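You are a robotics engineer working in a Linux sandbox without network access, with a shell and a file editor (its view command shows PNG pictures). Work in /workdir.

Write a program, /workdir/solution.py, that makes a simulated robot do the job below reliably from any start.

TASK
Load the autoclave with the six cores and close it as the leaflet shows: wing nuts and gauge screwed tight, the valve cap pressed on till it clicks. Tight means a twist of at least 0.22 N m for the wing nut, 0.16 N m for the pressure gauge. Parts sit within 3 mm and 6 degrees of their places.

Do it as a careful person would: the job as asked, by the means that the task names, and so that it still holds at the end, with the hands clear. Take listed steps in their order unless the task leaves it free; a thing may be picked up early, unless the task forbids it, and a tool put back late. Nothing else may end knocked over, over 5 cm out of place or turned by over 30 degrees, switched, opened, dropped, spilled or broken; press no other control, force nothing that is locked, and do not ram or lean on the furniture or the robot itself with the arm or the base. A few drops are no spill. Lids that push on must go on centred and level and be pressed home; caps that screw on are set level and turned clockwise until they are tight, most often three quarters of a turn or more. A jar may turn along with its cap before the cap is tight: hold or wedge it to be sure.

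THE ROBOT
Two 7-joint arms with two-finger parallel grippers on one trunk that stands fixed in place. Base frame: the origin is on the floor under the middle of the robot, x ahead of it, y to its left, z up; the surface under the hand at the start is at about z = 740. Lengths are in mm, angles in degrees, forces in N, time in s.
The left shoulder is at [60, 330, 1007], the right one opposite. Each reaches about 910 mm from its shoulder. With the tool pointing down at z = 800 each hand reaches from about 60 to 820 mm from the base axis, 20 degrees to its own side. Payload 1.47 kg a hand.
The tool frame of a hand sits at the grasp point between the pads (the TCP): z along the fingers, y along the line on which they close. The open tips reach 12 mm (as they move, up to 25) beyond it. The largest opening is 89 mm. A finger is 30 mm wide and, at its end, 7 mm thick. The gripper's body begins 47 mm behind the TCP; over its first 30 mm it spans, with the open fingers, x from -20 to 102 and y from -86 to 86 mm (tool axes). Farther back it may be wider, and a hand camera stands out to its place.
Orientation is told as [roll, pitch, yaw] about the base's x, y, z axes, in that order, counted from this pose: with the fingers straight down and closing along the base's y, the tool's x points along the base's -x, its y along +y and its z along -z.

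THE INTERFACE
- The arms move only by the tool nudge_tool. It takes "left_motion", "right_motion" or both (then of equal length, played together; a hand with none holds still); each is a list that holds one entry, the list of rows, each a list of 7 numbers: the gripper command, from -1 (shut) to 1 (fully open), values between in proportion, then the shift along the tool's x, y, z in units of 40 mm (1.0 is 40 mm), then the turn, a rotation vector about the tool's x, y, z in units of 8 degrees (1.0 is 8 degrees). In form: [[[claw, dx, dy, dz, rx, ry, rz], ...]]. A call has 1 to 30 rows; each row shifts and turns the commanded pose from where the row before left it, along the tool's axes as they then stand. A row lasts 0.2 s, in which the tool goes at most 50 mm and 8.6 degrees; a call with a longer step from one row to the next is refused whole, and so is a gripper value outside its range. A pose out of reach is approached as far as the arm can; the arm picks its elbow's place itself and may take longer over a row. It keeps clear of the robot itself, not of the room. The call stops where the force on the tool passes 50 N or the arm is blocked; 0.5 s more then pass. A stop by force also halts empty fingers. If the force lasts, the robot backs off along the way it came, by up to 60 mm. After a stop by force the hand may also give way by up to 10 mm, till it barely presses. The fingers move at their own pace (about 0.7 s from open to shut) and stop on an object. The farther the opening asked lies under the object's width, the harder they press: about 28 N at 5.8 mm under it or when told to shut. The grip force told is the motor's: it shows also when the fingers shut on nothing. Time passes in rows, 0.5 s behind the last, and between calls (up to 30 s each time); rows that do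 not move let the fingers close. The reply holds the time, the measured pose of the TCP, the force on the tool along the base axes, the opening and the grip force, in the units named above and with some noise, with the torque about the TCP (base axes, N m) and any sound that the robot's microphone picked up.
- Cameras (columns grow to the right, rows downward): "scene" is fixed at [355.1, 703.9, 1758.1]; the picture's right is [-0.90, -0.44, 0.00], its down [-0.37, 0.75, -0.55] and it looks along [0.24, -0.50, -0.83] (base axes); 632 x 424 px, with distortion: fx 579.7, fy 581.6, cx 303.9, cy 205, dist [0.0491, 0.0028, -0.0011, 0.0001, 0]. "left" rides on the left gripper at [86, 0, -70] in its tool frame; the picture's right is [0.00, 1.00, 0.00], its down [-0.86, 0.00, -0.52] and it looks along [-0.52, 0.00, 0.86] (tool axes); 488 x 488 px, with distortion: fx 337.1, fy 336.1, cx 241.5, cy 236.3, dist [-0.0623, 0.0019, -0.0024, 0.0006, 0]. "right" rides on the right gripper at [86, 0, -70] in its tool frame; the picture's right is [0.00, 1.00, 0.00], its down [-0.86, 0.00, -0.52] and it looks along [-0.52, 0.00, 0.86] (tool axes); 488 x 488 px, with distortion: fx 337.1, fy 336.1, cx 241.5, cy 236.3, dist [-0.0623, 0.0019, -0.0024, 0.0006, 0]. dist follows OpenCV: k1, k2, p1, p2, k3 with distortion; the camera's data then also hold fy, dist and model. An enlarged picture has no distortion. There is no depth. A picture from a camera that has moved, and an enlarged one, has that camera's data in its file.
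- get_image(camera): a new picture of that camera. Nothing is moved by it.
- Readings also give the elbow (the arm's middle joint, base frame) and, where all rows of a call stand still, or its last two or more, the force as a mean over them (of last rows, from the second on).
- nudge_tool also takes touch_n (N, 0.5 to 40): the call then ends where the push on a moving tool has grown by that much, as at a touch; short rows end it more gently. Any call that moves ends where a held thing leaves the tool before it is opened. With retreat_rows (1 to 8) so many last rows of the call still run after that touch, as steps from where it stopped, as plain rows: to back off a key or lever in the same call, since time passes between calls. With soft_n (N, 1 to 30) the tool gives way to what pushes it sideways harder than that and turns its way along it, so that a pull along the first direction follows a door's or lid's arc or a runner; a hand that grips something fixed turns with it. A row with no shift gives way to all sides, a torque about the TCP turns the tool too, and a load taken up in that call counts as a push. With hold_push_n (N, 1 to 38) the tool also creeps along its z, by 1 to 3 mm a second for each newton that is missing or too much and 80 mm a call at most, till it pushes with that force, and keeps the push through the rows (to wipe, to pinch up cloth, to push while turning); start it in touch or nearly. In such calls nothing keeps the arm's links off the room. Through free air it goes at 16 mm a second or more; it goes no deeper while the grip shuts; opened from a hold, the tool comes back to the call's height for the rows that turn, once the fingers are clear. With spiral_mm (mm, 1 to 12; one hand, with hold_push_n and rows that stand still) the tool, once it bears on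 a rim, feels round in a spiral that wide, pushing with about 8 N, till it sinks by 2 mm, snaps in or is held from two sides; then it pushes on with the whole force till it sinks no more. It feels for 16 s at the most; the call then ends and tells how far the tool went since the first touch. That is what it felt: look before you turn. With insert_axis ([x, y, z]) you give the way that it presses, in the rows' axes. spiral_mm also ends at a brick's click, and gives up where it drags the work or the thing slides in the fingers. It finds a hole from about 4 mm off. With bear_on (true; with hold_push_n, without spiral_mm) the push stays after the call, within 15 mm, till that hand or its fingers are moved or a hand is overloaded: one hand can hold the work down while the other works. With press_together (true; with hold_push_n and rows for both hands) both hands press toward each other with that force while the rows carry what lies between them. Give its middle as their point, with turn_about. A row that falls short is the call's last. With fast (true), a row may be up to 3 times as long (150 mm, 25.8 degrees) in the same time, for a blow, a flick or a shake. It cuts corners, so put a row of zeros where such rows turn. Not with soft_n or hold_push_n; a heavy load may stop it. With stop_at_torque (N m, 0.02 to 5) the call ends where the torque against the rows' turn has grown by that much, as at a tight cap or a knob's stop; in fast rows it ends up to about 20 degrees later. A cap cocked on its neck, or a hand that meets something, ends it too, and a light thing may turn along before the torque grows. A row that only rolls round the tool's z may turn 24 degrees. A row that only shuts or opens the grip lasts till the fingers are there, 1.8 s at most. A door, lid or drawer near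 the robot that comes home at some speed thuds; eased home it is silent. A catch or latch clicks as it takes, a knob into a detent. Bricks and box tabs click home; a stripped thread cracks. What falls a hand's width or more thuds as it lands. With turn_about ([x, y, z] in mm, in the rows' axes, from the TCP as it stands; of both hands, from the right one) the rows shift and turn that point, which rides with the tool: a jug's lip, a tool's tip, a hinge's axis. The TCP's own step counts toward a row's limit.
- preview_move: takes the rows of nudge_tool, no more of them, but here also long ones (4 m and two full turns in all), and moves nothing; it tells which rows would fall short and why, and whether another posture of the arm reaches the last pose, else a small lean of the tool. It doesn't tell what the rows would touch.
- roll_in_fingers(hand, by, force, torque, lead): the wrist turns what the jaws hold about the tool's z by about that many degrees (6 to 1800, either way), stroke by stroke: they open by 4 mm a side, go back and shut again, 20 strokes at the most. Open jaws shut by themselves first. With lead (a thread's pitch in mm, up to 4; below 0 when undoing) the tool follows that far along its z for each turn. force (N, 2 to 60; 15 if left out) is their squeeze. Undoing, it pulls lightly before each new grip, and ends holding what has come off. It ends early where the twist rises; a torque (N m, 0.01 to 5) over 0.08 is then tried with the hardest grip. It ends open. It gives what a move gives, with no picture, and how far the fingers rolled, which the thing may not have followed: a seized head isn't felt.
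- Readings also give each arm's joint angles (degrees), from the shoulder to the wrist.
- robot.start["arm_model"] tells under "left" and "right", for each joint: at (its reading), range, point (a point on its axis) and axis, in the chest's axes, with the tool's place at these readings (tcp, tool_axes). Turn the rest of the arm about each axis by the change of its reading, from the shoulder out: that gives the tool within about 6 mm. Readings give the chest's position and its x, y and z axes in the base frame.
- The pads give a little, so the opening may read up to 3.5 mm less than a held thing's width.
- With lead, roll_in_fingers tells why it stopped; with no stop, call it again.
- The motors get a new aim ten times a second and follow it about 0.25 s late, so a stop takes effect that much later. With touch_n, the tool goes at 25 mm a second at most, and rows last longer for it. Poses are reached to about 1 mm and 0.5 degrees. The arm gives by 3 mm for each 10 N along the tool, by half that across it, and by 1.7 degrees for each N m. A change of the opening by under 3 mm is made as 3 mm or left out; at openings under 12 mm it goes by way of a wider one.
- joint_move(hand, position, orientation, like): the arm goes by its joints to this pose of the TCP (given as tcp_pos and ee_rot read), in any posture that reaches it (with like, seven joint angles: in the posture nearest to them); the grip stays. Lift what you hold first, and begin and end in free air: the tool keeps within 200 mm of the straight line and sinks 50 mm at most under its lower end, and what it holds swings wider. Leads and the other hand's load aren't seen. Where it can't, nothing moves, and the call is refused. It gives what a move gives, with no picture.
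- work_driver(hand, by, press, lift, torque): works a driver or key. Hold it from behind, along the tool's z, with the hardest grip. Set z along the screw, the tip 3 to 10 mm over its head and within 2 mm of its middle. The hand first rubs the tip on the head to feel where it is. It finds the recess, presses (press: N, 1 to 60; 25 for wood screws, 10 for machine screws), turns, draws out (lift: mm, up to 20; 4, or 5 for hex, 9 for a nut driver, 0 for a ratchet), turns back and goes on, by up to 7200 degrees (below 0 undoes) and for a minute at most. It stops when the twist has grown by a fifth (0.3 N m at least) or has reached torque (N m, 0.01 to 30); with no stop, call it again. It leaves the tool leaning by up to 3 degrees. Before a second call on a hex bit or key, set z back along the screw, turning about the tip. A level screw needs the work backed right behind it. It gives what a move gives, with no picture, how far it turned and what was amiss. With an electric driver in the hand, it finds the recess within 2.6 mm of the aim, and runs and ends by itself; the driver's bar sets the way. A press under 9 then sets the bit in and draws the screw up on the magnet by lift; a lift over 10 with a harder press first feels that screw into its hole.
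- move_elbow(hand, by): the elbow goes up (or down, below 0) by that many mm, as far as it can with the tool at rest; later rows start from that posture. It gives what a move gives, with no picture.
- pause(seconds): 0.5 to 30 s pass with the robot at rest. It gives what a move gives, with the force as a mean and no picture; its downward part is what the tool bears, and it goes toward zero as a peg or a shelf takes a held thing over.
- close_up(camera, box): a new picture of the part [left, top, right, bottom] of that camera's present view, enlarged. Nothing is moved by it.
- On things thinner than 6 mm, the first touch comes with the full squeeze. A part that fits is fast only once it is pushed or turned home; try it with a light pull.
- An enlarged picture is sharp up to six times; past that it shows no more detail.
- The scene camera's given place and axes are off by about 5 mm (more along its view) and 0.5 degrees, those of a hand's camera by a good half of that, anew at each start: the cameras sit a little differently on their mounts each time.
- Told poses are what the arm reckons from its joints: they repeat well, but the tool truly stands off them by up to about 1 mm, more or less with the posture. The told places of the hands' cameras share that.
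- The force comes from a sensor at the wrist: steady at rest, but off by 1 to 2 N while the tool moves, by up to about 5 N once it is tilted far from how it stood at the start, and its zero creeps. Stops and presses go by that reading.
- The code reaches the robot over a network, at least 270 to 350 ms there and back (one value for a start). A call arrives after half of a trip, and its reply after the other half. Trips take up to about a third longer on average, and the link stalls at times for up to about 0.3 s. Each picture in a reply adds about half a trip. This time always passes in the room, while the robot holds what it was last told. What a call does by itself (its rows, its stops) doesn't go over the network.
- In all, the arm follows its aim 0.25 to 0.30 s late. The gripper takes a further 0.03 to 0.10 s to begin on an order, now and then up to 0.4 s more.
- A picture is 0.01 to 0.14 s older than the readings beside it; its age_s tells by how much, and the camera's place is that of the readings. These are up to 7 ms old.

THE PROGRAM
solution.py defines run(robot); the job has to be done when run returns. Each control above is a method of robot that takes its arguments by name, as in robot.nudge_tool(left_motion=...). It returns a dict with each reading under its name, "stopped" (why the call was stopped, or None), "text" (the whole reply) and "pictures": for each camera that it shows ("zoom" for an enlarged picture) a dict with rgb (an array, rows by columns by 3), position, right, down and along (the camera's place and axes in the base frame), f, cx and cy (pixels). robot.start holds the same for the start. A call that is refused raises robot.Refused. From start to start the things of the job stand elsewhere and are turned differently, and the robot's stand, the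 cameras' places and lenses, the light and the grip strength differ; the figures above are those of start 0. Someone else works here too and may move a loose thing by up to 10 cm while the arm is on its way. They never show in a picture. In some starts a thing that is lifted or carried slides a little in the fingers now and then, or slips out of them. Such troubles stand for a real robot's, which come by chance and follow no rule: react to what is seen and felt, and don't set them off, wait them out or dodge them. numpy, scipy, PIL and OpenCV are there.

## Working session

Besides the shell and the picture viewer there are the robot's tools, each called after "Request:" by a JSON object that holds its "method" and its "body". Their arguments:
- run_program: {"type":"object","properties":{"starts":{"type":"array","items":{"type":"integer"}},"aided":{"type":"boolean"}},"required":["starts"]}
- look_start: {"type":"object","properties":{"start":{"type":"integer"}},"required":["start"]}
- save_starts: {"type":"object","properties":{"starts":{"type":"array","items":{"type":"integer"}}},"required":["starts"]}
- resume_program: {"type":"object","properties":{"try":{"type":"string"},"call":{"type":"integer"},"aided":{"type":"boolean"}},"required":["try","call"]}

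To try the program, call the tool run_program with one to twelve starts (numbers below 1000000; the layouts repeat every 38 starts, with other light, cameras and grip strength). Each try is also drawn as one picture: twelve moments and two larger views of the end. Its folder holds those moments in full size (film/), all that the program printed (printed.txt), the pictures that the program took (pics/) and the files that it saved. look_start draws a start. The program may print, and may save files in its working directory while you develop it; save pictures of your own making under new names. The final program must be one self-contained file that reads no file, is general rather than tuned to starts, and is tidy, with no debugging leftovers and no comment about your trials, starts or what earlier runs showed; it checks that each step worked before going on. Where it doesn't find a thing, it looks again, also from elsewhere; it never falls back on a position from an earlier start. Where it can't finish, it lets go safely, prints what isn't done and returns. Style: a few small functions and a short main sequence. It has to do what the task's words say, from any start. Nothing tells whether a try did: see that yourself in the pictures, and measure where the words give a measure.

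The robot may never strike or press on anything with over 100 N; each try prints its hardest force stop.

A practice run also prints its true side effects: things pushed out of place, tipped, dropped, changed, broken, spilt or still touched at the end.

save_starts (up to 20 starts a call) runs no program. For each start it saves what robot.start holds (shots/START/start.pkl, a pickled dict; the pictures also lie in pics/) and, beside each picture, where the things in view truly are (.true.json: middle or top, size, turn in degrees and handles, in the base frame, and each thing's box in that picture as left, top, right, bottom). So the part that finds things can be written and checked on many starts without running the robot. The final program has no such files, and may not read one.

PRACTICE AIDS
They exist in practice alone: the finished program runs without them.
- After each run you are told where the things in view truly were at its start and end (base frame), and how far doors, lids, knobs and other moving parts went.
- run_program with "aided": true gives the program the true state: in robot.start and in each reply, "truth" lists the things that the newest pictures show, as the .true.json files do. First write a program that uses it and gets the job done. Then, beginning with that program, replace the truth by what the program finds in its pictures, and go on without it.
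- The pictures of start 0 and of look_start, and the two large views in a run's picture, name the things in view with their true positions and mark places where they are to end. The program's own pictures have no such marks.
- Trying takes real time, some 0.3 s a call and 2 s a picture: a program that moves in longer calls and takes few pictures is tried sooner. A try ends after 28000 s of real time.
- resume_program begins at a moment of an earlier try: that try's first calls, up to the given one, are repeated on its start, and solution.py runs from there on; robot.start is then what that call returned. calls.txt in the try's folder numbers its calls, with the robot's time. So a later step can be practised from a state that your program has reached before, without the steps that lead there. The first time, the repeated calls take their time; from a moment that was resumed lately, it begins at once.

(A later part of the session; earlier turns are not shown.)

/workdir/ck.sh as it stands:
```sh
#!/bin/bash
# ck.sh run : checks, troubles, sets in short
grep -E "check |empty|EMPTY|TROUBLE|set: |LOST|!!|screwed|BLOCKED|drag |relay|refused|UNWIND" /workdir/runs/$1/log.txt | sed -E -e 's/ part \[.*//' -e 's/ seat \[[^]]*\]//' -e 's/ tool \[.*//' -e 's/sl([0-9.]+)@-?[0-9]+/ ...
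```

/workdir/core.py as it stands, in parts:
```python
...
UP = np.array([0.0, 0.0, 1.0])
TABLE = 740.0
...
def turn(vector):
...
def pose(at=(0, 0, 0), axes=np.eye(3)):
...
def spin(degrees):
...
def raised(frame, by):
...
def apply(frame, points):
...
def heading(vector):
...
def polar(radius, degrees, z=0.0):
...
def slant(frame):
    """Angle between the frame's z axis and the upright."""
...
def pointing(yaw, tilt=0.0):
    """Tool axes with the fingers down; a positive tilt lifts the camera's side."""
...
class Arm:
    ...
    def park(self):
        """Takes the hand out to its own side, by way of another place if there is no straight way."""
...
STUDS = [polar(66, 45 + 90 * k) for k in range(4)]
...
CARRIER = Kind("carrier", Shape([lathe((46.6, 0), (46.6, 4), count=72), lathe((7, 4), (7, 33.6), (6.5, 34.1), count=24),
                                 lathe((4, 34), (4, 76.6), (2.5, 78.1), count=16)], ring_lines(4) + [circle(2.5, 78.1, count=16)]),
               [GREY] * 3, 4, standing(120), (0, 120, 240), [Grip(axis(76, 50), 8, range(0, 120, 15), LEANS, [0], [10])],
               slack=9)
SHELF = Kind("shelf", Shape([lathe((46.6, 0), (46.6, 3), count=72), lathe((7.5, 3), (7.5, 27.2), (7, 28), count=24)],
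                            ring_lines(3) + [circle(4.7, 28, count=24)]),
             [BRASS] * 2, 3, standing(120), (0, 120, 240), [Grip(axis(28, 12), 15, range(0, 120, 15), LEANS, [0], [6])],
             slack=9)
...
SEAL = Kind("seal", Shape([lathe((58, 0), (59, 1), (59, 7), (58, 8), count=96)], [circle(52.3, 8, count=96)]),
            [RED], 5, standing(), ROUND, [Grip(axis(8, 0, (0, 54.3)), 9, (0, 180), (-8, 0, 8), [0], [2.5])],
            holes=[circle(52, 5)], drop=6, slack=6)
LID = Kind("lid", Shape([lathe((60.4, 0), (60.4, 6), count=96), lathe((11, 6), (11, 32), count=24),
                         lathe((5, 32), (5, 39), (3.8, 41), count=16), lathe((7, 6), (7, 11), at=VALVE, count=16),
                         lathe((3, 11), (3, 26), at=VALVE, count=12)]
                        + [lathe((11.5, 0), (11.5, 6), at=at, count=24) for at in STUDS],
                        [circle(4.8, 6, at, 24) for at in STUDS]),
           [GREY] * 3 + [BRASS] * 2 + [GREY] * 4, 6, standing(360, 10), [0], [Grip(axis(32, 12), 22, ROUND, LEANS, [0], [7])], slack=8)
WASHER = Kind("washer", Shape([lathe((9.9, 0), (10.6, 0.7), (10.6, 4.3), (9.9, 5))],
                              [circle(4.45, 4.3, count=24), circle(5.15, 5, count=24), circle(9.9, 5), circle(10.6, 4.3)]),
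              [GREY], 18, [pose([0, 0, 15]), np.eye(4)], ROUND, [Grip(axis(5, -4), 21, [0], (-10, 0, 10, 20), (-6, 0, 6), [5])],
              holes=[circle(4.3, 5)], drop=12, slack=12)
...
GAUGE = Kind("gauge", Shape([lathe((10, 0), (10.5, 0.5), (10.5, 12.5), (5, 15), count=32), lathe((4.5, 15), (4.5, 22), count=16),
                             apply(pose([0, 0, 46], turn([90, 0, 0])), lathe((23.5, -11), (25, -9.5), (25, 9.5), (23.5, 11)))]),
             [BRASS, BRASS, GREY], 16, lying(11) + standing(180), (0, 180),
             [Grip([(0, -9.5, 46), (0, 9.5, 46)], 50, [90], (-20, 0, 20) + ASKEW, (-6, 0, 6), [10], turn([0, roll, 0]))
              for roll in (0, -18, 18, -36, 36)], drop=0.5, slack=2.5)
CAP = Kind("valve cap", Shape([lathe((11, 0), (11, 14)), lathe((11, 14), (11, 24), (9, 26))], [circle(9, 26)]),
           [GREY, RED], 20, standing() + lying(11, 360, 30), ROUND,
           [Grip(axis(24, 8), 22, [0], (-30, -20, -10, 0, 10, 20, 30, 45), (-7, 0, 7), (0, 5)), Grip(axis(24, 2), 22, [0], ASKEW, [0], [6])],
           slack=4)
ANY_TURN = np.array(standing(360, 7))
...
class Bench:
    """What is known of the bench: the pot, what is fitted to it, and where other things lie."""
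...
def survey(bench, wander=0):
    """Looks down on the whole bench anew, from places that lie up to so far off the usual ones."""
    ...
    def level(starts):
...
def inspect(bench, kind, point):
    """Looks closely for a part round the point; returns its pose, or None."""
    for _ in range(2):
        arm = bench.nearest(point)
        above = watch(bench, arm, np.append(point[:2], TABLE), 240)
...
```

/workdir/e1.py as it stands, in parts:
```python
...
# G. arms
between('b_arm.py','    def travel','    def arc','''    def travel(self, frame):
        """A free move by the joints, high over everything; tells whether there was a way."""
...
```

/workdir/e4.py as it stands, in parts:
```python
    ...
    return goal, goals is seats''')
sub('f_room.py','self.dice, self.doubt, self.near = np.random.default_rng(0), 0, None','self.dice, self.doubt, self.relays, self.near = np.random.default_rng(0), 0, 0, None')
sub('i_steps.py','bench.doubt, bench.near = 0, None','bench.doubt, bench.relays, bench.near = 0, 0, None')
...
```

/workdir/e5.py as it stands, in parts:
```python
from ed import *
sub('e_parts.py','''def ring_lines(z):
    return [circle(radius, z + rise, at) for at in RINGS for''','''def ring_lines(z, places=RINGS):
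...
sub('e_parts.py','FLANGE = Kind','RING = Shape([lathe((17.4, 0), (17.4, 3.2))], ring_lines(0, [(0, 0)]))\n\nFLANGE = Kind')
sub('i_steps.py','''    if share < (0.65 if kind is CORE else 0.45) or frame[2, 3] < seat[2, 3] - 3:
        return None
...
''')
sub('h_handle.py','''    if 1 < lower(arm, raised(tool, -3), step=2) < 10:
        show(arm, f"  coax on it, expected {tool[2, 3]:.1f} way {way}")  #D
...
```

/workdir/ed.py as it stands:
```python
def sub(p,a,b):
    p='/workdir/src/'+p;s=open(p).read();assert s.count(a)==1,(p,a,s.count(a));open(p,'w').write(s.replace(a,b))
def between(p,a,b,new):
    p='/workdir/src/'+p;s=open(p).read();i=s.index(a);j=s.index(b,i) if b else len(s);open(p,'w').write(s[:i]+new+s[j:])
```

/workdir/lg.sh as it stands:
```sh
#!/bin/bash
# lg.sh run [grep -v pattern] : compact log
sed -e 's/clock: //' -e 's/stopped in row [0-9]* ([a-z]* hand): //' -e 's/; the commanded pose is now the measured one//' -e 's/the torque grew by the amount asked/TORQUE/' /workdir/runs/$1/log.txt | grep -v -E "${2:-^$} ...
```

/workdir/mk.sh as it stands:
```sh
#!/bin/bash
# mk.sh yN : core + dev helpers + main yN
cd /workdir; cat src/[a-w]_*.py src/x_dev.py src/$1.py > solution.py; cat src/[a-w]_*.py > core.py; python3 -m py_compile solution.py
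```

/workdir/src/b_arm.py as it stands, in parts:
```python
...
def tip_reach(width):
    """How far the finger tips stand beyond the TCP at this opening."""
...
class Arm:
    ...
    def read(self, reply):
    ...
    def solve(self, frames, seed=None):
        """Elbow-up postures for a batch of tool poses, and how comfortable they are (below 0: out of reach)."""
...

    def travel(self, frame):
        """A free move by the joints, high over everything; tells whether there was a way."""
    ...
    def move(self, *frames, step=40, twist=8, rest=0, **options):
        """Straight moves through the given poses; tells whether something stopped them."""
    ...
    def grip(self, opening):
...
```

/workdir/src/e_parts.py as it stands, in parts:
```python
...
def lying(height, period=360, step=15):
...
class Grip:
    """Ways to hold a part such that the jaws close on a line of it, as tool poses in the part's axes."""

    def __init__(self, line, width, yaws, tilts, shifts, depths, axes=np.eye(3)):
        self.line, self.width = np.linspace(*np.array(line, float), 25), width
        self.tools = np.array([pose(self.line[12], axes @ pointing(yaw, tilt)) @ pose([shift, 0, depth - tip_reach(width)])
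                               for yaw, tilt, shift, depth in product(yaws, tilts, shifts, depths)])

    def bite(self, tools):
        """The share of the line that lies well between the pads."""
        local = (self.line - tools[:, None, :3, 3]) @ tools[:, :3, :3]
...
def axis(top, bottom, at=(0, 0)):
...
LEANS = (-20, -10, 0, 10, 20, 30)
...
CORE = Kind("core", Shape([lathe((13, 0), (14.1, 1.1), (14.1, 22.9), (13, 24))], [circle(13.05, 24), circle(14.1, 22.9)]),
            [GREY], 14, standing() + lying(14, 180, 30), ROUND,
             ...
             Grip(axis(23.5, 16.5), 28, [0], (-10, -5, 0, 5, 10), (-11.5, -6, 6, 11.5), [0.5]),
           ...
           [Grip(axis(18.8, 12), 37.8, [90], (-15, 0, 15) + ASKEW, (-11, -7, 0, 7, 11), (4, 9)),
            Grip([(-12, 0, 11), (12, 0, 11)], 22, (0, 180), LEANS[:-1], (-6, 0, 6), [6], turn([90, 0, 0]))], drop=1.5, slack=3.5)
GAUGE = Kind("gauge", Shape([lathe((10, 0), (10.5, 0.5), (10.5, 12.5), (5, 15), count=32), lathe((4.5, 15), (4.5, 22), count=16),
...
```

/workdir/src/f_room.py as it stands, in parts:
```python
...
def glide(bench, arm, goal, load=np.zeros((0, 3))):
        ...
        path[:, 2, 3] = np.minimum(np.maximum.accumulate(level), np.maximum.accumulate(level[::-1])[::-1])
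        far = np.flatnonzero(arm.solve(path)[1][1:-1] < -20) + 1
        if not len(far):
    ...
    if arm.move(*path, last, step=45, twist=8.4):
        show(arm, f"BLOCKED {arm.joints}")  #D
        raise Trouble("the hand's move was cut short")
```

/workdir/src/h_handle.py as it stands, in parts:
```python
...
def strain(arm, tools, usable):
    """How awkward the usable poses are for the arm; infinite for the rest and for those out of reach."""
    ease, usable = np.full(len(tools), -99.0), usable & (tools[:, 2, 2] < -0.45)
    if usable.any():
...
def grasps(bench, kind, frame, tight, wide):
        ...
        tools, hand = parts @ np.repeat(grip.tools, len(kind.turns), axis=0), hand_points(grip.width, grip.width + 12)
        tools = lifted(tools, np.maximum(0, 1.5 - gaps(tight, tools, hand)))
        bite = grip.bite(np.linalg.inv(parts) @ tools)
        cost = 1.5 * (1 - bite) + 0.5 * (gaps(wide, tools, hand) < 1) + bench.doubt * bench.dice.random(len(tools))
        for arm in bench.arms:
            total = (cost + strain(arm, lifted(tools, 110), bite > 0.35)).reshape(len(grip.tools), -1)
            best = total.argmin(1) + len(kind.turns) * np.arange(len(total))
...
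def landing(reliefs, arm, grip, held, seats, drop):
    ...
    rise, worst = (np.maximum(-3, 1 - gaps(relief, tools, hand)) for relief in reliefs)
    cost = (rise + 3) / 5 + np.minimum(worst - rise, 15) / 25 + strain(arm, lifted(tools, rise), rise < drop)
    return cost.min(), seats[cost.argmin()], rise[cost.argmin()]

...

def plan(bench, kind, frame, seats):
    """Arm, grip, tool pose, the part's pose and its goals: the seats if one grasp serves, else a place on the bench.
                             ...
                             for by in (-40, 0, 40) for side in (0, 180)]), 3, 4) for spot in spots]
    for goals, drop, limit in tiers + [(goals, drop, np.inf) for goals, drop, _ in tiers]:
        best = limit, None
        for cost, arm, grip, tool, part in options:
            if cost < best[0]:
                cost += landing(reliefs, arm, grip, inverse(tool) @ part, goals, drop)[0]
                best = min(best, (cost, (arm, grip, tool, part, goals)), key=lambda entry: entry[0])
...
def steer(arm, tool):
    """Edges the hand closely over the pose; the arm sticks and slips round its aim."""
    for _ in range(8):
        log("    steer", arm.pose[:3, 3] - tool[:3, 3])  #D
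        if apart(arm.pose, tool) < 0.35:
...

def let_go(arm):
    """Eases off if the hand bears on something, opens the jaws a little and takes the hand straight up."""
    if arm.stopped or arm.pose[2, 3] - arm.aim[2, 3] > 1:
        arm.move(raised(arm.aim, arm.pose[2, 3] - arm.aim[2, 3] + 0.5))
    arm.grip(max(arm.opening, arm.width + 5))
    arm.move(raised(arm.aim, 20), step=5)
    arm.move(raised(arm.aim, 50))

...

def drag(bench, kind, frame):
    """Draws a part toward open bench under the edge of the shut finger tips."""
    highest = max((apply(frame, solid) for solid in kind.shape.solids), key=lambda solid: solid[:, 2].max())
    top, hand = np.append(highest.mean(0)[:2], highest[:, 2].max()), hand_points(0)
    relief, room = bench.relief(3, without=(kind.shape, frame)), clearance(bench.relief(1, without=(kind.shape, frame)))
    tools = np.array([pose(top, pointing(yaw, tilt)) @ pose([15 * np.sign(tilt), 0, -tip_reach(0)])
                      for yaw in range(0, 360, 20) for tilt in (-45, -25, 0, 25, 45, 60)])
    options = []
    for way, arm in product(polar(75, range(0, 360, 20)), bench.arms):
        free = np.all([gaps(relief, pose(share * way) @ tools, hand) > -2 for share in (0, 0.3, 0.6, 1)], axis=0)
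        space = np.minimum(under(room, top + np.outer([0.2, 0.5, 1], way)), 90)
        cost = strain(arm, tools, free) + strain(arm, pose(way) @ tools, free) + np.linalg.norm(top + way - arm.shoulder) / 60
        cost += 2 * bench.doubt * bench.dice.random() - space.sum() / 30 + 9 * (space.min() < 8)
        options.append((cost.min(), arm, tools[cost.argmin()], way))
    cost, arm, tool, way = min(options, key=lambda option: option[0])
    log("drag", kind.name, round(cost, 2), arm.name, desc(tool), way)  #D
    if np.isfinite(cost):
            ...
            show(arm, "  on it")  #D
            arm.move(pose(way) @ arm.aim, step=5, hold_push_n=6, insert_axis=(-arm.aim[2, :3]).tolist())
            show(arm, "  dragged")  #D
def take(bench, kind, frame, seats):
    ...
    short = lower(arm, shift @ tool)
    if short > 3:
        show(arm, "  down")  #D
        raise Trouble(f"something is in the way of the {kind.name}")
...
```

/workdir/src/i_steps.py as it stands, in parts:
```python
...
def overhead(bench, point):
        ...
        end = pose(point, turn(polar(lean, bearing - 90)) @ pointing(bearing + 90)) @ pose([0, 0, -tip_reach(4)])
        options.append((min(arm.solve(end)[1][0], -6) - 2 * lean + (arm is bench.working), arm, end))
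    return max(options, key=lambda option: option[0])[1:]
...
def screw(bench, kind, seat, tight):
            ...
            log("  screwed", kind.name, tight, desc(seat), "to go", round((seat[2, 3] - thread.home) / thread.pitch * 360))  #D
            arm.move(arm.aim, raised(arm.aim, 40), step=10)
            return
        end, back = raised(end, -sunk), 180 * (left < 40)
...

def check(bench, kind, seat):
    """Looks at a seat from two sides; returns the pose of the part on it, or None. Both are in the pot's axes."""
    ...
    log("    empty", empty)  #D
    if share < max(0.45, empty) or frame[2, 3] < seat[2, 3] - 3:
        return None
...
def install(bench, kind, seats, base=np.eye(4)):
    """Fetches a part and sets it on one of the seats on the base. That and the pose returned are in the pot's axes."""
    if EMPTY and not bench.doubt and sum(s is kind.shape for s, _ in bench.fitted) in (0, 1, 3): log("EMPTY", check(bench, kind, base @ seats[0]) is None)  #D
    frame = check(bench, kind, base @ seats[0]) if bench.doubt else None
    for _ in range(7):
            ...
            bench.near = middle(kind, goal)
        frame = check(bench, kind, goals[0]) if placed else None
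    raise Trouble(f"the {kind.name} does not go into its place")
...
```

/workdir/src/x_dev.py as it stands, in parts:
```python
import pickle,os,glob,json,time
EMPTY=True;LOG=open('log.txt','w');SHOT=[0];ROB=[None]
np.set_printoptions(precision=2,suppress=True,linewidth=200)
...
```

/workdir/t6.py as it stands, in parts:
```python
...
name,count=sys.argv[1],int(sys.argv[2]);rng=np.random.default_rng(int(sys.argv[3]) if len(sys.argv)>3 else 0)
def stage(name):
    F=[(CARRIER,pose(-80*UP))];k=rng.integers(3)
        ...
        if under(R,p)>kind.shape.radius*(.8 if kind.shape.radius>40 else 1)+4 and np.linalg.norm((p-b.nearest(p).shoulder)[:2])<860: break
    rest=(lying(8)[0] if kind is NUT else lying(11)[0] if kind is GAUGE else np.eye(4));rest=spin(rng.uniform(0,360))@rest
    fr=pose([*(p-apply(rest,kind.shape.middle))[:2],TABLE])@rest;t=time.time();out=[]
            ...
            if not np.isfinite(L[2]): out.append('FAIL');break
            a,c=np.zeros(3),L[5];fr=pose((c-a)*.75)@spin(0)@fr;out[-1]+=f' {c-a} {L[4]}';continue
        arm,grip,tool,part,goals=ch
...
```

```bash
cd /workdir && cp -r src src_run038 && cat > /tmp/e.py <<'EOF'
from ed import *
# grips
sub('e_parts.py','''    """Ways to hold a part such that the jaws close on a line of it, as tool poses in the part's axes."""

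    def __init__(self, line, width, yaws, tilts, shifts, depths, axes=np.eye(3)):
        self.line, self.width = np.linspace(*np.array(line, float), 25), width
''','''    """Ways to hold a part such that the jaws close on a line of it, as tool poses in the part's axes.

    The least share of the line has to be between the pads. A shallow grip is taken with the finger tips on the bench,
    and serves only to set the part down another way.
    """

    def __init__(self, line, width, yaws, tilts, shifts, depths, axes=np.eye(3), least=0.35, shallow=False):
        self.line, self.width, self.least, self.shallow = np.linspace(*np.array(line, float), 25), width, least, shallow
''')
sub('e_parts.py','''            Grip([(-12, 0, 11), (12, 0, 11)], 22, (0, 180), LEANS[:-1], (-6, 0, 6), [6], turn([90, 0, 0]))], drop=1.5, slack=3.5)''',
'''            Grip([(-12, 0, 11), (12, 0, 11)], 22, (0, 180), range(-30, 31, 10), [0], [6], turn([90, 0, 0]), least=0.9)]
           + [Grip(axis(18.8, 12), 37.5, (90, 270), range(-45, 46, 15), (-11, -6, 0, 6, 11), [4],
                   turn([0, 0, roll]) @ turn([90, 0, 0]), least=0.5, shallow=True) for roll in (-6.8, 6.8)],
           drop=1.5, slack=3.5)''')
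sub('h_handle.py','''usable & (tools[:, 2, 2] < -0.45)''','''usable & (tools[:, 2, 2] < -0.38)''')
sub('h_handle.py','''        tools = lifted(tools, np.maximum(0, 1.5 - gaps(tight, tools, hand)))
''','''        sunk = np.where(tight > TABLE, tight, TABLE - 3) if grip.shallow else tight
        tools = lifted(tools, np.maximum(0, 1.5 - gaps(sunk, tools, hand)))
''')
sub('h_handle.py','''bite > 0.35))''','''bite > grip.least))''')
sub('h_handle.py','''    cost = (rise + 3) / 5 + np.minimum(worst - rise, 15) / 25 + strain(arm, lifted(tools, rise), rise < drop)
''','''    hover = np.clip(TABLE + 160 - seats[:, 2, 3], 30, 110)
    cost = np.maximum(*(strain(arm, lifted(tools, by), rise < drop) for by in (rise, hover)))
    cost += (rise + 3) / 5 + np.minimum(worst - rise, 15) / 25
''')
between('h_handle.py','def plan(bench','    for goals, drop, limit in tiers +','''def set_down(kind, spot, yaws, tips):
    """Poses on the bench at this spot, tipped about the part's x axis by so many degrees."""
    tipped = [pose(axes=turn([tip, 0, 0])) for tip in tips]
    return np.array([pose(spot) @ spin(yaw) @ raised(frame, -apply(frame, kind.shape.corners)[:, 2].min())
                     for yaw in yaws for frame in tipped])


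def plan(bench, kind, frame, seats):
    """Arm, grip, tool pose, the part's pose and its goals: the seats if one grasp serves, else a place on the bench.

    There the part is stood up if that can be done; a wing nut rights itself from a lean. None if no hand can take it.
    """
    reliefs = [bench.relief(margin, without=(kind.shape, frame)) for margin in (2, 5)]
    options = grasps(bench, kind, frame, *reliefs)
    spots, shoulder = free_spots(bench, kind, frame, seats[0]), bench.nearest(seats[0, :3, 3]).shoulder
    limit = 4 + kind.drop / 5 + bench.relays if bench.doubt < 0.8 or bench.relays else 0
    leans = (0, -22, 22) if kind is NUT else [0]
    tiers = [(seats, kind.drop, limit)] + [(set_down(kind, spot, range(0, 360, 30), leans), 3, 4) for spot in spots]
    for spot in spots * int(slant(frame) > 45):
        yaws = heading(spot - shoulder) + (90 if kind is NUT else -90) + np.array([-40, 0, 40])
        tiers.append((np.vstack([set_down(kind, spot, yaws, [90]), set_down(kind, spot, yaws + 180, [-90])]), 3, 4))
''')
sub('h_handle.py','''            if cost < best[0]:
''','''            if cost < best[0] and not (grip.shallow and goals is seats):
''')
sub('h_handle.py','''def let_go(arm):
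    """Eases off if the hand bears on something, opens the jaws a little and takes the hand straight up."""''','''def let_go(arm, room=5):
    """Eases off if the hand bears on something, opens the jaws a little and takes the hand up."""''')
sub('h_handle.py','''arm.width + 5))
    arm.move(raised(arm.aim, 20), step=5)
    arm.move(raised(arm.aim, 50))''','''arm.width + room))
    arm.move(raised(arm.aim, 20), step=5)
    arm.move(*arm.drawn_in([raised(arm.aim, 50)]))''')
sub('h_handle.py','''    let_go(arm)
    bench.relays''','''    let_go(arm, 5 if goals is seats else 12)
    bench.relays''')
sub('h_handle.py','''    if short > 3:
        show(arm, "  down")  #D''','''    if short > 3 + grip.shallow:
        show(arm, "  down")  #D''')
# drag
between('h_handle.py','def drag(bench','    cost, arm, tool, way = min','''def drag(bench, kind, frame):
    """Draws a part toward open bench under the shut finger tips, which press on its bulk."""
    top, hand = apply(frame, max(kind.shape.solids, key=lambda solid: ConvexHull(solid).volume).mean(0)), hand_points(0)
    top[2] = under(heights([(kind.shape, frame)]), top)
    relief, room = bench.relief(3, without=(kind.shape, frame)), clearance(bench.relief(1, without=(kind.shape, frame)))
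    tools = np.array([pose(top, pointing(yaw, tilt)) @ pose([shift, 0, -tip_reach(0)]) for yaw in range(0, 360, 20)
                      for tilt, shift in ((-45, -15), (-25, -15), (0, -9), (0, 0), (0, 9), (25, 15), (45, 15), (60, 15))])
    options = []
    for way, arm in product(polar(60, range(0, 360, 20)), bench.arms):
        free = np.all([gaps(relief, pose(share * way) @ tools, hand) > -2 for share in (0, 0.3, 0.6, 1)], axis=0)
        space = np.minimum(under(room, top + np.outer([0.25, 0.6, 1, 1.5], way)), 90)
        free &= space.min() > 6 and top[0] + 2 * way[0] > min(top[0], bench.pot[0, 3] - 190)
        cost = strain(arm, tools, free) + strain(arm, pose(way) @ tools, free) + np.linalg.norm(top + way - arm.shoulder) / 100
        cost += 2 * bench.doubt * bench.dice.random() - space.sum() / 40
        options.append((cost.min(), arm, tools[cost.argmin()], way))
''')
sub('h_handle.py','''step=5, hold_push_n=6''','''step=4, hold_push_n=5''')
# reach
sub('b_arm.py','''    def travel(self, frame):''','''    def drawn_in(self, frames):
        """The poses, each drawn toward the shoulder as far as it takes to keep the elbow bent."""
        frames = np.array(frames)
        for _ in range(12):
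            far = self.solve(frames)[0][:, 3] < 22
            if not far.any():
                break
            frames[far, :2, 3] += 0.008 * (self.shoulder[:2] - frames[far, :2, 3])
        return frames

    def travel(self, frame):''')
sub('f_room.py','''    for _ in range(8):
        level''','''    for _ in range(2):
        level''')
between('f_room.py','        far = np.flatnonzero','        show(arm, f"BLOCKED','''        path = arm.drawn_in(path)
    last = arm.drawn_in([raised(goal, max(0, 12 - gaps(relief, goal, points)[0]))])
    if arm.move(*path, *last, step=45, twist=8.4):
''')
sub('i_steps.py','''        options.append((min(arm.solve(end)[1][0], -6) - 2 * lean + (arm is bench.working), arm, end))''',
'''        ease = np.interp(arm.solve(end)[1][0], [-99, -6, 15], [-93, 0, 3])
        options.append((ease - 2 * lean + (arm is bench.working), arm, end))''')
sub('i_steps.py','''            arm.move(arm.aim, raised(arm.aim, 40), step=10)
''','''            arm.move(arm.aim, raised(arm.aim, kind.shape.corners[:, 2].max() - thread.tips + 12), step=6)
''')
# check thresholds
sub('i_steps.py','def check(bench, kind, seat):','def check(bench, kind, seat, least):')
sub('i_steps.py','''    if share < max(0.45, empty) or''','''    if share < (max(0.45, empty) if kind is CORE else least) or''')
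sub('i_steps.py','''check(bench, kind, base @ seats[0]) is None)''','''check(bench, kind, base @ seats[0], 0.6) is None)''')
sub('i_steps.py','''check(bench, kind, base @ seats[0]) if bench.doubt''','''check(bench, kind, base @ seats[0], 0.58) if bench.doubt''')
sub('i_steps.py','''check(bench, kind, goals[0]) if placed''','''check(bench, kind, goals[0], 0.5) if placed''')
sub('x_dev.py','EMPTY=True','EMPTY=False')
EOF
python3 /tmp/e.py && ./mk.sh y9 && python3 - <<'EOF'
s=open('/workdir/t6.py').read()
s=s.replace("rest=(lying(8)[0] if kind is NUT else","rest=(lying(8)[0]@spin(rng.choice([-18.8,18.8])*ROLL) if kind is NUT else")
s=s.replace("def stage(name):","ROLL=name=='rolled';name='nut' if ROLL else name\ndef stage(name):")
s=s.replace("        fr=goal\n","        fr=goal\n        if kind is NUT: fr=fr@spin(18.8) if slant(fr)>45 else pose([*fr[:2,3],TABLE])@spin(heading(fr[:3,0]));out[-1]+=' LIE' if slant(fr)>45 else ' UP%.0f'%slant(goal)\n")
s=s.replace("a,c=np.zeros(3),L[5]","a,c=np.zeros(3),L[5]")
open('/workdir/t6.py','w').write(s)
EOF
python3 t6.py rolled 14 1 & python3 t6.py rolled 14 2 > /tmp/o2; wait; cat /tmp/o2
```

```text
[547.   9.] [ 520. -373.] 462 r g3 c2.5 t46/23 r-2 UP22 | r g0 c-0.0 t0/0 r-3 1s
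[547. -91.] [ 467. -259.] 413 r g2 c3.6 t46/23 r-2 UP22 | r g0 c-0.0 t0/0 r-3 1s
[547.   9.] [ 449. -329.] 389 r g3 c3.1 t46/23 r-2 UP22 | l g0 c0.0 t0/0 r-3 1s
[547. -91.] [ 764. -295.] 705 r g1 c0.2 t19/0 r-3 LIE | r g2 c3.6 t46/23 r-2 UP22 | r g0 c0.0 t0/0 r-3 1s
[547.  59.] [ 567. -113.] 552 r g3 c2.2 t46/23 r-2 UP22 | l g0 c0.0 t0/0 r-3 1s
[497.  59.] [ 398. -330.] 338 r g2 c2.2 t46/23 r-2 UP22 | l g0 c0.0 t0/0 r-3 1s
[597.   9.] [ 418. -388.] 363 r g2 c2.3 t46/23 r-2 UP22 | r g0 c0.0 t0/0 r-3 1s
[647. -41.] [ 752. -427.] 699 r g1 c0.2 t19/0 r-3 LIE | r g2 c3.6 t46/23 r-2 UP22 | r g0 c0.0 t0/0 r-3 1s
[547. -41.] [ 399. -226.] 355 l g3 c2.2 t46/23 r-2 UP22 | r g0 c-0.0 t0/0 r-3 1s
[647.   9.] [ 826. -277.] 768 r g3 c2.5 t32/31 r0 LIE | r g2 c2.6 t46/23 r-2 UP22 | r g0 c0.0 t0/0 r-3 1s
[597.  59.] [752. 113.] 725 l g1 c0.7 t19/0 r-3 LIE | l g1 c0.2 t19/0 r-3 LIE | l g1 c0.2 t19/0 r-3 LIE | l g1 c0.2 t19/0 r-3 LIE | l g1 c0.2 t19/0 r-3 LIE | l g1 c0.2 t19/0 r-3 LIE | LOOP 4s
[647. -91.] [ 435. -151.] 415 l g3 c2.2 t46/23 r-2 UP22 | r g0 c-0.0 t0/0 r-3 1s
[597. -91.] [ 673. -247.] 619 r g1 c0.2 t19/0 r-3 LIE | r g2 c3.6 t46/23 r-2 UP22 | r g0 c0.0 t0/0 r-3 1s
[647. -91.] [ 519. -569.] 518 r g3 c3.9 t46/23 r-2 UP22 | r g0 c-0.0 t0/0 r-3 1s
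[647. -41.] [ 473. -293.] 415 r g1 c0.6 t9/10 r-0 LIE | r g2 c2.9 t46/23 r-2 UP22 | l g0 c0.0 t0/0 r-3 2s
[597. 109.] [449. -48.] 481 r g3 c2.4 t46/23 r-2 UP22 | l g0 c0.0 t0/0 r-3 1s
[647.   9.] [ 586. -192.] 544 l g2 c2.2 t46/23 r-2 UP22 | r g0 c-0.0 t0/0 r-3 1s
[647. 109.] [479.  84.] 486 l g2 c2.6 t46/23 r-2 UP22 | l g0 c-0.0 t0/0 r-3 1s
[597.  59.] [ 646. -342.] 586 r g3 c2.2 t46/23 r-2 UP22 | l g0 c0.0 t0/0 r-3 1s
[547.   9.] [ 554. -296.] 495 r g2 c2.9 t46/23 r-2 UP22 | l g0 c0.0 t0/0 r-3 1s
[647.   9.] [477.  77.] 488 l g2 c2.2 t46/23 r-2 UP22 | l g0 c-0.0 t0/0 r-3 1s
[597. -41.] [ 815. -288.] 757 r g2 c1.3 t19/16 r0 LIE | r g2 c2.3 t46/23 r-2 UP22 | l g0 c0.0 t0/0 r-3 1s
[647.   9.] [508.  -4.] 554 l g1 c0.2 t19/0 r-3 LIE | l g1 c0.2 t19/0 r-3 LIE | l g1 c0.2 t19/0 r-3 LIE | l g1 c0.2 t19/0 r-3 LIE | l g1 c0.2 t19/0 r-3 LIE | l g1 c0.2 t19/0 r-3 LIE | LOOP 5s
[597. -91.] [ 658. -288.] 600 r g2 c2.2 t46/23 r-2 UP22 | r g0 c0.0 t0/0 r-3 1s
[647.  59.] [ 739. -167.] 698 r g1 c0.2 t19/0 r-3 LIE | l g1 c0.2 t19/0 r-3 LIE | l g1 c0.2 t19/0 r-3 LIE | l g1 c0.2 t19/0 r-3 LIE | l g1 c0.2 t19/0 r-3 LIE | l g1 c0.2 t19/0 r-3 LIE | LOOP 5s
[497.   9.] [650.  36.] 659 r g2 c2.2 t46/23 r-2 UP22 | l g0 c-0.0 t0/0 r-3 0s
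[597. 109.] [404. -23.] 461 l g2 c2.2 t46/23 r-2 UP22 | l g0 c-0.0 t0/0 r-3 1s
[547.  59.] [ 737. -399.] 680 r g3 c1.3 t19/16 r0 LIE | r g2 c2.4 t46/23 r-2 UP22 | l g0 c0.0 t0/0 r-3 1s
```

```bash
cd /workdir && cat > /tmp/e.py <<'EOF'
from ed import *
sub('e_parts.py','''37.5, (90, 270), range(-45, 46, 15), (-11, -6, 0, 6, 11), [4],
                   turn([0, 0, roll]) @ turn([90, 0, 0]), least=0.5, shallow=True) for roll in (-6.8, 6.8)],''',
'''37.5, (90, 270), (-6, 0, 6), (-9, -4, 4, 9), [6],
                   turn([0, 0, roll]) @ turn([90, 0, 0]), least=0.8, shallow=True) for roll in (-8.5, 8.5)],''')
sub('h_handle.py','''        bite = grip.bite(np.linalg.inv(parts) @ tools)
''','''        bite = grip.bite(np.linalg.inv(parts) @ raised(tools, 2.5 * grip.shallow))
''')
sub('h_handle.py','(0, -22, 22)','(0, -27, 27)')
sub('h_handle.py','''range(0, 360, 30), leans), 3, 4)''','''range(0, 360, 30), leans), 3, 4 + bench.relays)''')
sub('h_handle.py','''(90 if kind is NUT else -90) + np.array([-40, 0, 40])''','''np.array([-130, -90, -50])''')
EOF
python3 /tmp/e.py && ./mk.sh y9 && sed -i 's/^        fr=goal$/        fr=goal;b.relays+=1/' t6.py
python3 t6.py rolled 14 1 & python3 t6.py rolled 14 2 > /tmp/o2; wait; cat /tmp/o2
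```

```text
[547.   9.] [ 520. -373.] 462 r g3 c2.1 t10/63 r-3 UP27 | r g0 c-0.0 t0/0 r-3 1s
[547. -91.] [ 467. -259.] 413 r g2 c2.6 t10/63 r-3 UP27 | r g0 c-0.0 t0/0 r-3 1s
[547.   9.] [ 449. -329.] 389 r g3 c2.7 t10/63 r-3 UP27 | l g0 c-0.0 t0/0 r-3 1s
[547. -91.] [ 764. -295.] 705 r g2 c2.3 t10/63 r-3 UP27 | r g0 c-0.0 t0/0 r-3 1s
[547.  59.] [ 567. -113.] 552 r g3 c2.4 t10/63 r-3 UP27 | l g0 c-0.0 t0/0 r-3 1s
[497.  59.] [ 398. -330.] 338 r g2 c2.7 t10/63 r-3 UP27 | l g0 c0.0 t0/0 r-3 1s
[597.   9.] [ 418. -388.] 363 r g2 c2.1 t10/63 r-3 UP27 | r g0 c-0.0 t0/0 r-3 1s
[647. -41.] [ 752. -427.] 699 r g3 c2.1 t10/63 r-3 UP27 | r g0 c-0.0 t0/0 r-3 1s
[547. -41.] [ 399. -226.] 355 l g3 c1.6 t10/63 r-3 UP27 | r g0 c-0.0 t0/0 r-3 1s
[647.   9.] [ 826. -277.] 768 RAKE -1.16 r [-6.00000000e+01  7.34788079e-15  0.00000000e+00] [824 -275 784 sl155@40 hx-140] | r g3 c1.6 t12/10 r2 LIE | r g2 c2.3 t10/63 r-3 UP27 | r g0 c0.0 t0/0 r-3 3s
[597.  59.] [752. 113.] 725 l g1 c0.7 t19/0 r-3 LIE | l g2 c2.2 t10/63 r-3 UP27 | l g0 c-0.0 t0/0 r-3 1s
[647. -91.] [ 435. -151.] 415 l g3 c1.6 t10/63 r-3 UP27 | r g0 c0.3 t15/15 r-3 1s
[597. -91.] [ 673. -247.] 619 r g1 c0.2 t19/0 r-3 LIE | r g2 c2.6 t10/63 r-3 UP27 | r g0 c-0.0 t0/0 r-3 1s
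[647. -91.] [ 519. -569.] 518 r g3 c2.2 t10/63 r-3 UP27 | r g0 c-0.0 t0/0 r-3 0s
[647. -41.] [ 473. -293.] 415 r g2 c2.7 t10/63 r-3 UP27 | l g0 c0.0 t0/0 r-3 1s
[597. 109.] [449. -48.] 481 r g3 c2.2 t10/63 r-3 UP27 | l g0 c-0.0 t0/0 r-3 1s
[647.   9.] [ 586. -192.] 544 l g2 c1.6 t10/63 r-3 UP27 | r g0 c-0.0 t0/0 r-3 1s
[647. 109.] [479.  84.] 486 l g2 c2.3 t10/63 r-3 UP27 | l g0 c-0.0 t0/0 r-3 1s
[597.  59.] [ 646. -342.] 586 r g3 c2.3 t10/63 r-3 UP27 | l g0 c-0.0 t0/0 r-3 1s
[547.   9.] [ 554. -296.] 495 r g2 c2.4 t10/63 r-3 UP27 | l g0 c0.0 t0/0 r-3 1s
[647.   9.] [477.  77.] 488 r g2 c1.7 t10/63 r-3 UP27 | l g0 c0.0 t0/0 r-3 1s
[597. -41.] [ 815. -288.] 757 RAKE -1.17 r [-6.00000000e+01  7.34788079e-15  0.00000000e+00] [823 -286 784 sl155@40 hx-140] | r g1 c0.8 t19/0 r-3 LIE | r g2 c2.1 t10/63 r-3 UP27 | l g0 c0.0 t0/0 r-3 4s
[647.   9.] [508.  -4.] 554 r g2 c1.9 t10/63 r-2 UP27 | l g0 c-0.0 t0/0 r-3 1s
[597. -91.] [ 658. -288.] 600 r g2 c2.3 t10/63 r-3 UP27 | r g0 c0.0 t0/0 r-3 1s
[647.  59.] [ 739. -167.] 698 r g3 c1.9 t10/63 r-3 UP27 | l g0 c-0.0 t0/0 r-3 0s
[497.   9.] [650.  36.] 659 l g1 c1.1 t9/10 r-0 LIE | l g2 c3.7 t10/63 r-3 UP27 | l g0 c-0.0 t0/0 r-3 1s
[597. 109.] [404. -23.] 461 r g2 c2.3 t10/63 r-3 UP27 | l g0 c0.0 t0/0 r-3 1s
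[547.  59.] [ 737. -399.] 680 r g3 c3.4 t12/10 r2 LIE | r g2 c2.4 t10/63 r-3 UP27 | l g0 c0.0 t0/0 r-3 1s
```

```bash
cd /workdir && cat > /tmp/e.py <<'EOF'
from ed import *
between('i_steps.py','def assemble(bench):',None,'''def load_cores(bench):
    carrier = load_tray(bench, CARRIER, pose(-80 * UP), 4)
    load_tray(bench, SHELF, pose([*carrier[:2, 3], -46]), 3)


def cover_pot(bench):
    persist(install, bench, SEAL, ANY_TURN)
    persist(install, bench, LID, pose(8 * UP) @ spin(-90) @ LID.turns)
    for stud in STUDS:
        persist(install, bench, WASHER, pose(stud + 14 * UP) @ ANY_TURN)


def fasten_nuts(bench):
    """Runs each nut down, and only then tightens them crosswise, so that the lid stays level."""
    nuts = []
    for stud in STUDS:
        nuts.append(persist(install, bench, NUT, pose(stud + 26.5 * UP) @ ANY_TURN))
        persist(screw, bench, NUT, nuts[-1], False)
    for nut in nuts[::2] + nuts[1::2]:
        persist(screw, bench, NUT, nut, True)


def fit_gauge(bench):
    persist(screw, bench, GAUGE, persist(install, bench, GAUGE, pose(44.5 * UP) @ ANY_TURN), True)


def fit_cap(bench):
    persist(press, bench, CAP, persist(install, bench, CAP, pose(polar(36, -90, 20.5)) @ ANY_TURN))


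def run(robot):
    bench = Bench(robot)
    steps = {"finding the pot": find_pot, "loading the cores": load_cores, "seal, lid and washers": cover_pot,
             "wing nuts": fasten_nuts, "gauge": fit_gauge, "valve cap": fit_cap}
    try:
        for name, step in list(steps.items()):
            step(bench)
            del steps[name]
    except (Lost, robot.Refused) as reason:
        log("LOST", reason)  #D
        print(f"Not done: {'; '.join(steps)} ({reason}).")
    else:
        print("The autoclave is loaded and closed.")
    bench.working.park()
''')
EOF
python3 /tmp/e.py
cat > src/y9.py <<'EOF'


whole = run
def run(robot):
    whole(Counted(robot))
EOF
cat > src/y13.py <<'EOF'


def run(robot):
    robot=Counted(robot);bench=Bench(robot)
    for path in ('038_start3/bench713','038_start4/bench695'):
        restore(bench,f'/workdir/runs/{path}.pkl')
        if all(np.abs(a.aim-a.pose).max()<4 for a in bench.arms): break
    else: raise SystemExit('no state')
    log(path)
    try:
        survey(bench);fasten_nuts(bench);fit_gauge(bench);fit_cap(bench)
    except Lost as e:
        log('LOST',e);print('LOST',e)
    bench.working.park()
EOF
./mk.sh y13
```

```text
(no output)
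```

Request:
{"method": "resume_program", "body": {"try": "038_start3", "call": 713}}

```text
start 3: the program ran to its end; ended at 3856 s after 1142 calls; force stops 0; side effects: none; picture: runs/039_start3/film.png
truly, at the start (base frame, mm): lower carrier middle [746.0, 103.0, 779.0], turned -67.0 degrees; core shelf middle [510.0, 213.0, 754.0], turned -30.0 degrees; concrete core middle [405.0, 314.0, 752.0], turned 107.0 degrees; concrete core middle [523.0, 481.0, 752.0], turned 154.0 degrees; concrete core middle [403.0, 120.0, 752.0], turned -94.0 degrees; concrete core middle [653.0, 393.0, 752.0], turned -37.0 degrees; concrete core middle [535.0, 422.0, 752.0], turned -136.0 degrees; concrete core middle [472.0, 346.0, 752.0], turned -171.0 degrees; red seal middle [666.0, 253.0, 744.0], turned -171.0 degrees; autoclave lid middle [604.0, -215.0, 760.0], turned 178.0 degrees; thick washer middle [433.0, -194.0, 757.0], turned -100.0 degrees; thick washer middle [424.0, -243.0, 757.0], turned -100.0 degrees; thick washer middle [416.0, -292.0, 757.0], turned -100.0 degrees; thick washer middle [407.0, -341.0, 757.0], turned -100.0 degrees; wing nut middle [461.0, 86.0, 748.0], turned 38.0 degrees; wing nut middle [493.0, 31.0, 748.0], turned 131.0 degrees
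truly, at the end (base frame, mm): lower carrier middle [598.0, 11.0, 799.0], turned 30.0 degrees; core shelf middle [598.0, 11.0, 808.0], turned 150.0 degrees; concrete core middle [626.0, 11.0, 810.0], turned 78.0 degrees; concrete core middle [584.0, 34.0, 810.0], turned 71.0 degrees; concrete core middle [585.0, -14.0, 776.0], turned 120.0 degrees; concrete core middle [626.0, 11.0, 776.0], turned -77.0 degrees; concrete core middle [585.0, 36.0, 776.0], turned -54.0 degrees; concrete core middle [584.0, -14.0, 810.0], turned 30.0 degrees; red seal middle [598.0, 9.0, 844.0], turned 101.0 degrees; autoclave lid middle [598.0, 10.0, 868.0], turned -90.0 degrees; thick washer middle [645.0, -36.0, 856.0], turned -100.0 degrees; thick washer middle [644.0, 57.0, 856.0], turned 163.0 degrees; thick washer middle [551.0, 56.0, 856.0], turned -9.0 degrees; wing nut middle [551.0, -37.0, 870.0], turned -12.0 degrees; wing nut middle [645.0, -37.0, 869.0], turned 170.0 degrees; wing nut middle [645.0, 57.0, 869.0], turned -132.0 degrees
LOST the gauge has moved
```

```bash
cd /workdir; ./ck.sh 039_start3 | cut -c1-160
```

```text
39 plan wing nut right cost 0.0 of 104 relay [510.0 175.0 748.0 sl90.0 hx-149.0]
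56 set -3.0/-0.4
68 plan wing nut left cost 2.16 of 20 relay [510.0 175.0 740.0 sl0.0 hx0.0]
79 !! heard: thud
79 !! stopped in row 7 (left hand): the held thing left the tool; the commanded pose is now the measured one
79 BLOCKED [ 42.3 14.7 -25.1 116.8 2.9 59.4 107.9] left [503.8 193.6 861.9 sl169.7 hx91.8] err [0. 0. 0.] w 0.0 F [ 0.1 -0.1 -0.4] T [0.07 0. 0.01] cl
80 TROUBLE the hand's move was cut short
91 check wing nut [46.4 47.0 17.0 sl0.4 hx154.5] 0.38 e0
100 UNWIND [-24. -3.8 78.5 140. -44.9 33.7 98.1] (array([[ 55.29, -0.53, -0.36, 139.39, -49.53, 36.27, 101.3 ]]), array([28.54]))
123 set -3.0/6.1 -3.0/6.4 -3.0/0.1
148 check wing nut [46.3 46.9 25.9 sl0.1 hx30.7] 0.91 e0
188 screwed wing nut False [46.3 46.9 19.2 sl0.0 hx90.7] to go 60
198 drag wing nut 3.54 right [378.2 -294.0 784.4 sl155.0 hx-80.0] [10.42 59.09 0. ]
204 TROUBLE the wing nut lies where no hand can take it
215 check wing nut [-47.7 46.6 35.5 sl4.6 hx17.1] 0.35 e0
221 drag wing nut 4.02 right [379.1 -279.8 784.5 sl155.0 hx20.0] [10.42 59.09 0. ]
226 TROUBLE the wing nut lies where no hand can take it
237 check wing nut [-44.9 47.2 25.0 sl0.0 hx68.1] 0.38 e0
243 drag wing nut 2.99 right [374.8 -250.0 787.5 sl155.0 hx20.0] [10.42 59.09 0. ]
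248 TROUBLE the wing nut lies where no hand can take it
259 check wing nut [-47.3 49.4 33.3 sl0.2 hx168.3] 0.31 e0
266 plan wing nut left cost 1.94 of 12 relay [435.0 -95.0 748.0 sl90.0 hx-178.6]
283 set -0.3/0.7
296 plan wing nut left cost 2.26 of 44 relay [435.0 -80.0 740.0 sl0.0 hx0.0]
313 set -3.0/-2.5 -3.0/-0.2
355 check wing nut [-46.8 46.7 27.2 sl0.2 hx14.9] 0.9 e0
394 screwed wing nut False [-46.8 46.7 19.2 sl0.0 hx74.9] to go 60
409 drag wing nut 0.89 left [477.2 25.2 780.3 sl180.0 hx-160.0] [-30. 51.96 0. ]
416 TROUBLE the wing nut lies where no hand can take it
427 check wing nut [-46.9 -46.6 18.6 sl0.1 hx157.6] 0.42 e0
433 plan wing nut left cost 2.15 of 30 relay [435.0 -5.0 740.0 sl0.0 hx0.0]
452 set -3.0/-0.1
469 drag wing nut -0.95 left [476.1 83.7 778.9 sl180.0 hx20.0] [-30. 51.96 0. ]
474 TROUBLE the wing nut lies where no hand can take it
485 check wing nut [-46.1 -49.5 25.0 sl0.0 hx167.6] 0.37 e0
492 plan wing nut left cost 2.26 of 31 relay [435.0 -35.0 740.0 sl0.0 hx0.0]
511 set -3.0/-0.9
521 UNWIND [-33.4 -11. 82.8 140.8 -34. 29.6 90.4] (array([[ 50.62, -0.83, -0.36, 139.09, -49.32, 36.47, 100.97]]), array([28.95]))
543 set -3.0/0.3
556 check wing nut [-46.9 -46.5 27.2 sl0.3 hx91.7] 0.84 e0
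599 screwed wing nut False [-46.9 -46.5 19.2 sl0.0 hx151.7] to go 60
609 UNWIND [-45.7 -9.8 97.1 138.1 -36.3 30.4 91.9] (array([[ 52.77, 1.7 , -0.4 , 136.48, -49.51, 36.65, 100.92]]), array([29.31]))
632 set -3.0/0.3
645 check wing nut [46.5 -46.8 26.8 sl0.5 hx133.3] 0.89 e0
687 screwed wing nut False [46.5 -46.8 19.2 sl0.0 hx-166.7] to go 60
745 screwed wing nut True [46.3 46.9 19.0 sl0.0 hx-134.3] to go 0
796 screwed wing nut True [-46.9 -46.5 19.0 sl0.0 hx-13.3] to go 0
862 screwed wing nut True [-46.8 46.7 19.0 sl0.0 hx-154.9] to go 0
917 screwed wing nut True [46.5 -46.8 19.0 sl0.0 hx-11.5] to go 0
926 plan gauge right cost 0.48 of 100 relay [525.0 190.0 751.0 sl90.0 hx-146.7]
944 set -0.9/3.7
968 !! heard: thud
968 !! stopped in row 5 (right hand): the held thing left the tool; the commanded pose is now the measured one
968 BLOCKED [ 32. 46.2 35.6 74.7 -50.2 69.1 98.6] right [503.6 174.3 878.0 sl158.4 hx-20.6] err [0. 0. 0.] w 0.0 F [-0.4 2.7 1.5] T [-0.34 0.03 -0.13]
969 TROUBLE the hand's move was cut short
980 check gauge [0.4 -3.0 47.4 sl0.0 hx33.7] 0.24 e0
1077 TROUBLE the gauge has moved
1088 check gauge [-1.2 0.6 49.0 sl0.2 hx160.2] 0.32 e0
1097 TROUBLE the gauge has moved
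1108 check gauge [-1.3 0.5 49.4 sl0.1 hx160.8] 0.34 e0
1117 TROUBLE the gauge has moved
1128 check gauge [-1.2 -0.1 46.7 sl0.3 hx135.6] 0.3 e0
1137 TROUBLE the gauge has moved
1140 LOST the gauge has moved
```

```bash
cd /workdir && ./lg.sh 039_start3 ' off|steer|twist|creep|crept|level' 260 | awk '($1>=56 && $1<=123)|| ($1>=296 && $1<=320)' | cut -c1-250
```

```text
  56     miss [-1.29 -0.03  2.62]
  56   set: rise -3.0 gap -0.4 part [508.7 175.1 747.5 sl89.7@121 hx31.1] goal [510.0 175.0 748.0 sl90.0@121 hx31.0] right [495.8 195.0 767.2 sl178.3@40 hx-59.8] err [0. 0. 0.] w 38.0 F [-0.2  0.9  0.1] T [-0.16 -0.05  0.  ] 1370.0 TOUCH
  65 inspect wing nut [504.36 184.38 748.  ] score 0.78 [510.8 174.9 748.0 sl90.0@120 hx-150.0]
  68   fit [511.4 174.5 747.2 sl90.8@121 hx-149.7] 0.93
  68 plan wing nut left cost 2.16 of 20 relay [510.0 175.0 740.0 sl0.0@0 hx0.0] tool [501.2 197.1 766.1 sl171.0@-144 hx120.5] in part [-3.1 -19.1 24.4 sl90.0@82 hx37.7]
  71   hover [511.6 174.2 747.2 sl90.2@120 hx-150.2] 0.76
  75     miss [-0.4  -0.87  0.91]
  77   shut left [502.7 196.8 767.6 sl171.3@-145 hx120.9] err [ 1.1  -0.07  2.33] w 38.0 F [0.31 1.48 5.39] T [ 0.11 -0.06  0.02] 1415.5
  79    !! heard: thud
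  79    !! the held thing left the tool
  79 BLOCKED [ 42.3  14.7 -25.1 116.8   2.9  59.4 107.9] left [503.8 193.6 861.9 sl169.7@141 hx91.8] err [0. 0. 0.] w 0.0 F [ 0.1 -0.1 -0.4] T [0.07 0.   0.01] 1419.3 heard: thud the held thing left the tool
  80 TROUBLE the hand's move was cut short
  87   pot [597.7 8.6 840.2 sl0.1@103 hx-0.0] 0.94
  91   pot [598.2 8.0 839.7 sl0.1@92 hx0.0] 0.87
  91   check wing nut [46.4 47.0 17.0 sl0.4@63 hx154.5] seat [46.7 46.7 26.5 sl0.0@0 hx0.0] 0.38
  91     empty 0
  94 inspect wing nut [503.7 193.6 861.7] score 0.17 [495.7 73.6 740.0 sl0.0@0 hx105.0]
  99 inspect wing nut [411.04  -1.18 748.  ] score 0.79 [417.8 7.6 748.0 sl90.0@-135 hx-45.0]
 100 ELBOW [-32.  -23.8  87.3 142.9  -9.   24.7  72.4] [-24.   -3.8  78.5 140.  -44.9  33.7  98.1] [-1.06 -0.22 -2.07] None
 100 UNWIND [-24.   -3.8  78.5 140.  -44.9  33.7  98.1] (array([[ 55.29,  -0.53,  -0.36, 139.39, -49.53,  36.27, 101.3 ]]), array([28.54]))
 105   fit [415.8 9.1 748.1 sl90.0@-128 hx-38.3] 0.76
 105 plan wing nut left cost 1.31 of 203 direct tool [404.7 -5.1 769.4 sl145.0@52 hx51.7] in part [0.0 -21.4 18.0 sl125.0@90 hx-90.0]
 110   hover [415.6 6.9 747.8 sl90.0@-128 hx-38.4] 0.87
 114     miss [-0.74 -0.18  0.54]
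 115   shut left [403.6 -7.4 770.0 sl145.1@51 hx51.5] err [-0.84 -0.18  0.84] w 38.0 F [ 0.07 -0.09  0.08] T [0.09 0.02 0.01] 1500.9
 117 ELBOW [ 11.8  39.7  53.3 112.6 -64.6  78.5 149.9] [ 47.3  26.6  11.2 114.7 -44.3  61.3 139.1] [-1.04  0.12  0.24] None
 120     firm [3.8 0.1 28.9 sl124.8@180 hx-90.2] 0.88 slid [3.3 0.1 29.5 sl124.3@180 hx-90.1] 0.93
 120   in hand [2.7 0.4 28.9 sl124.9@180 hx-90.2] -> [3.8 0.1 28.9 sl124.8@180 hx-90.2] 0.88
 121   pot [598.0 8.8 839.8 sl0.1@80 hx-0.2] 0.9
 123     miss [ 0.52 -0.53  9.06]
 123   set: rise -3.0 gap 6.1 part [645.3 54.8 872.3 sl0.1@-76 hx-150.4] goal [644.8 55.3 866.3 sl0.1@80 hx-150.2] left [634.4 73.4 891.9 sl124.9@-60 hx119.2] err [0. 0. 0.] w 38.0 F [-0.5 -0.1 -0.7] T [ 0.   -0.04  0.1 ] 1516.2 TOUCH
 296   fit [433.6 -94.1 748.1 sl90.2@91 hx-178.6] 0.87
 296 plan wing nut left cost 2.26 of 44 relay [435.0 -80.0 740.0 sl0.0@0 hx0.0] tool [430.3 -69.8 766.0 sl170.8@0 hx91.3] in part [2.8 -18.0 24.4 sl90.0@98 hx52.6]
 301   hover [433.1 -95.5 748.0 sl89.9@91 hx-178.6] 0.71
 305     miss [-0.08 -0.51  1.69]
 306   shut left [429.5 -71.8 768.1 sl171.0@0 hx91.3] err [-0.1 -0.2  0.5] w 38.0 F [-0.8   0.05  1.68] T [0.06 0.02 0.01] 1942.7
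 310     firm [-24.9 1.1 20.4 sl90.1@1 hx90.9] 0.71 slid [-23.1 1.4 18.7 sl90.9@-1 hx88.8] 0.75
 310   in hand [-23.7 -0.2 20.4 sl90.0@-0 hx90.0] -> [-24.9 1.1 20.4 sl90.1@1 hx90.9] 0.71
 313     miss [ 1.12 -1.03  0.51]
 313   set: rise -3.0 gap -2.5 part [436.3 -80.9 740.9 sl26.6@60 hx-30.0] goal [435.0 -80.0 743.4 sl27.0@60 hx-30.0] left [433.4 -87.4 772.3 sl116.5@67 hx62.5] err [ 1.12 -1.03  0.51] w 38.0 F [-0.3  0.6  4. ] T [0.11 0.06 0.08] 1962.0
```

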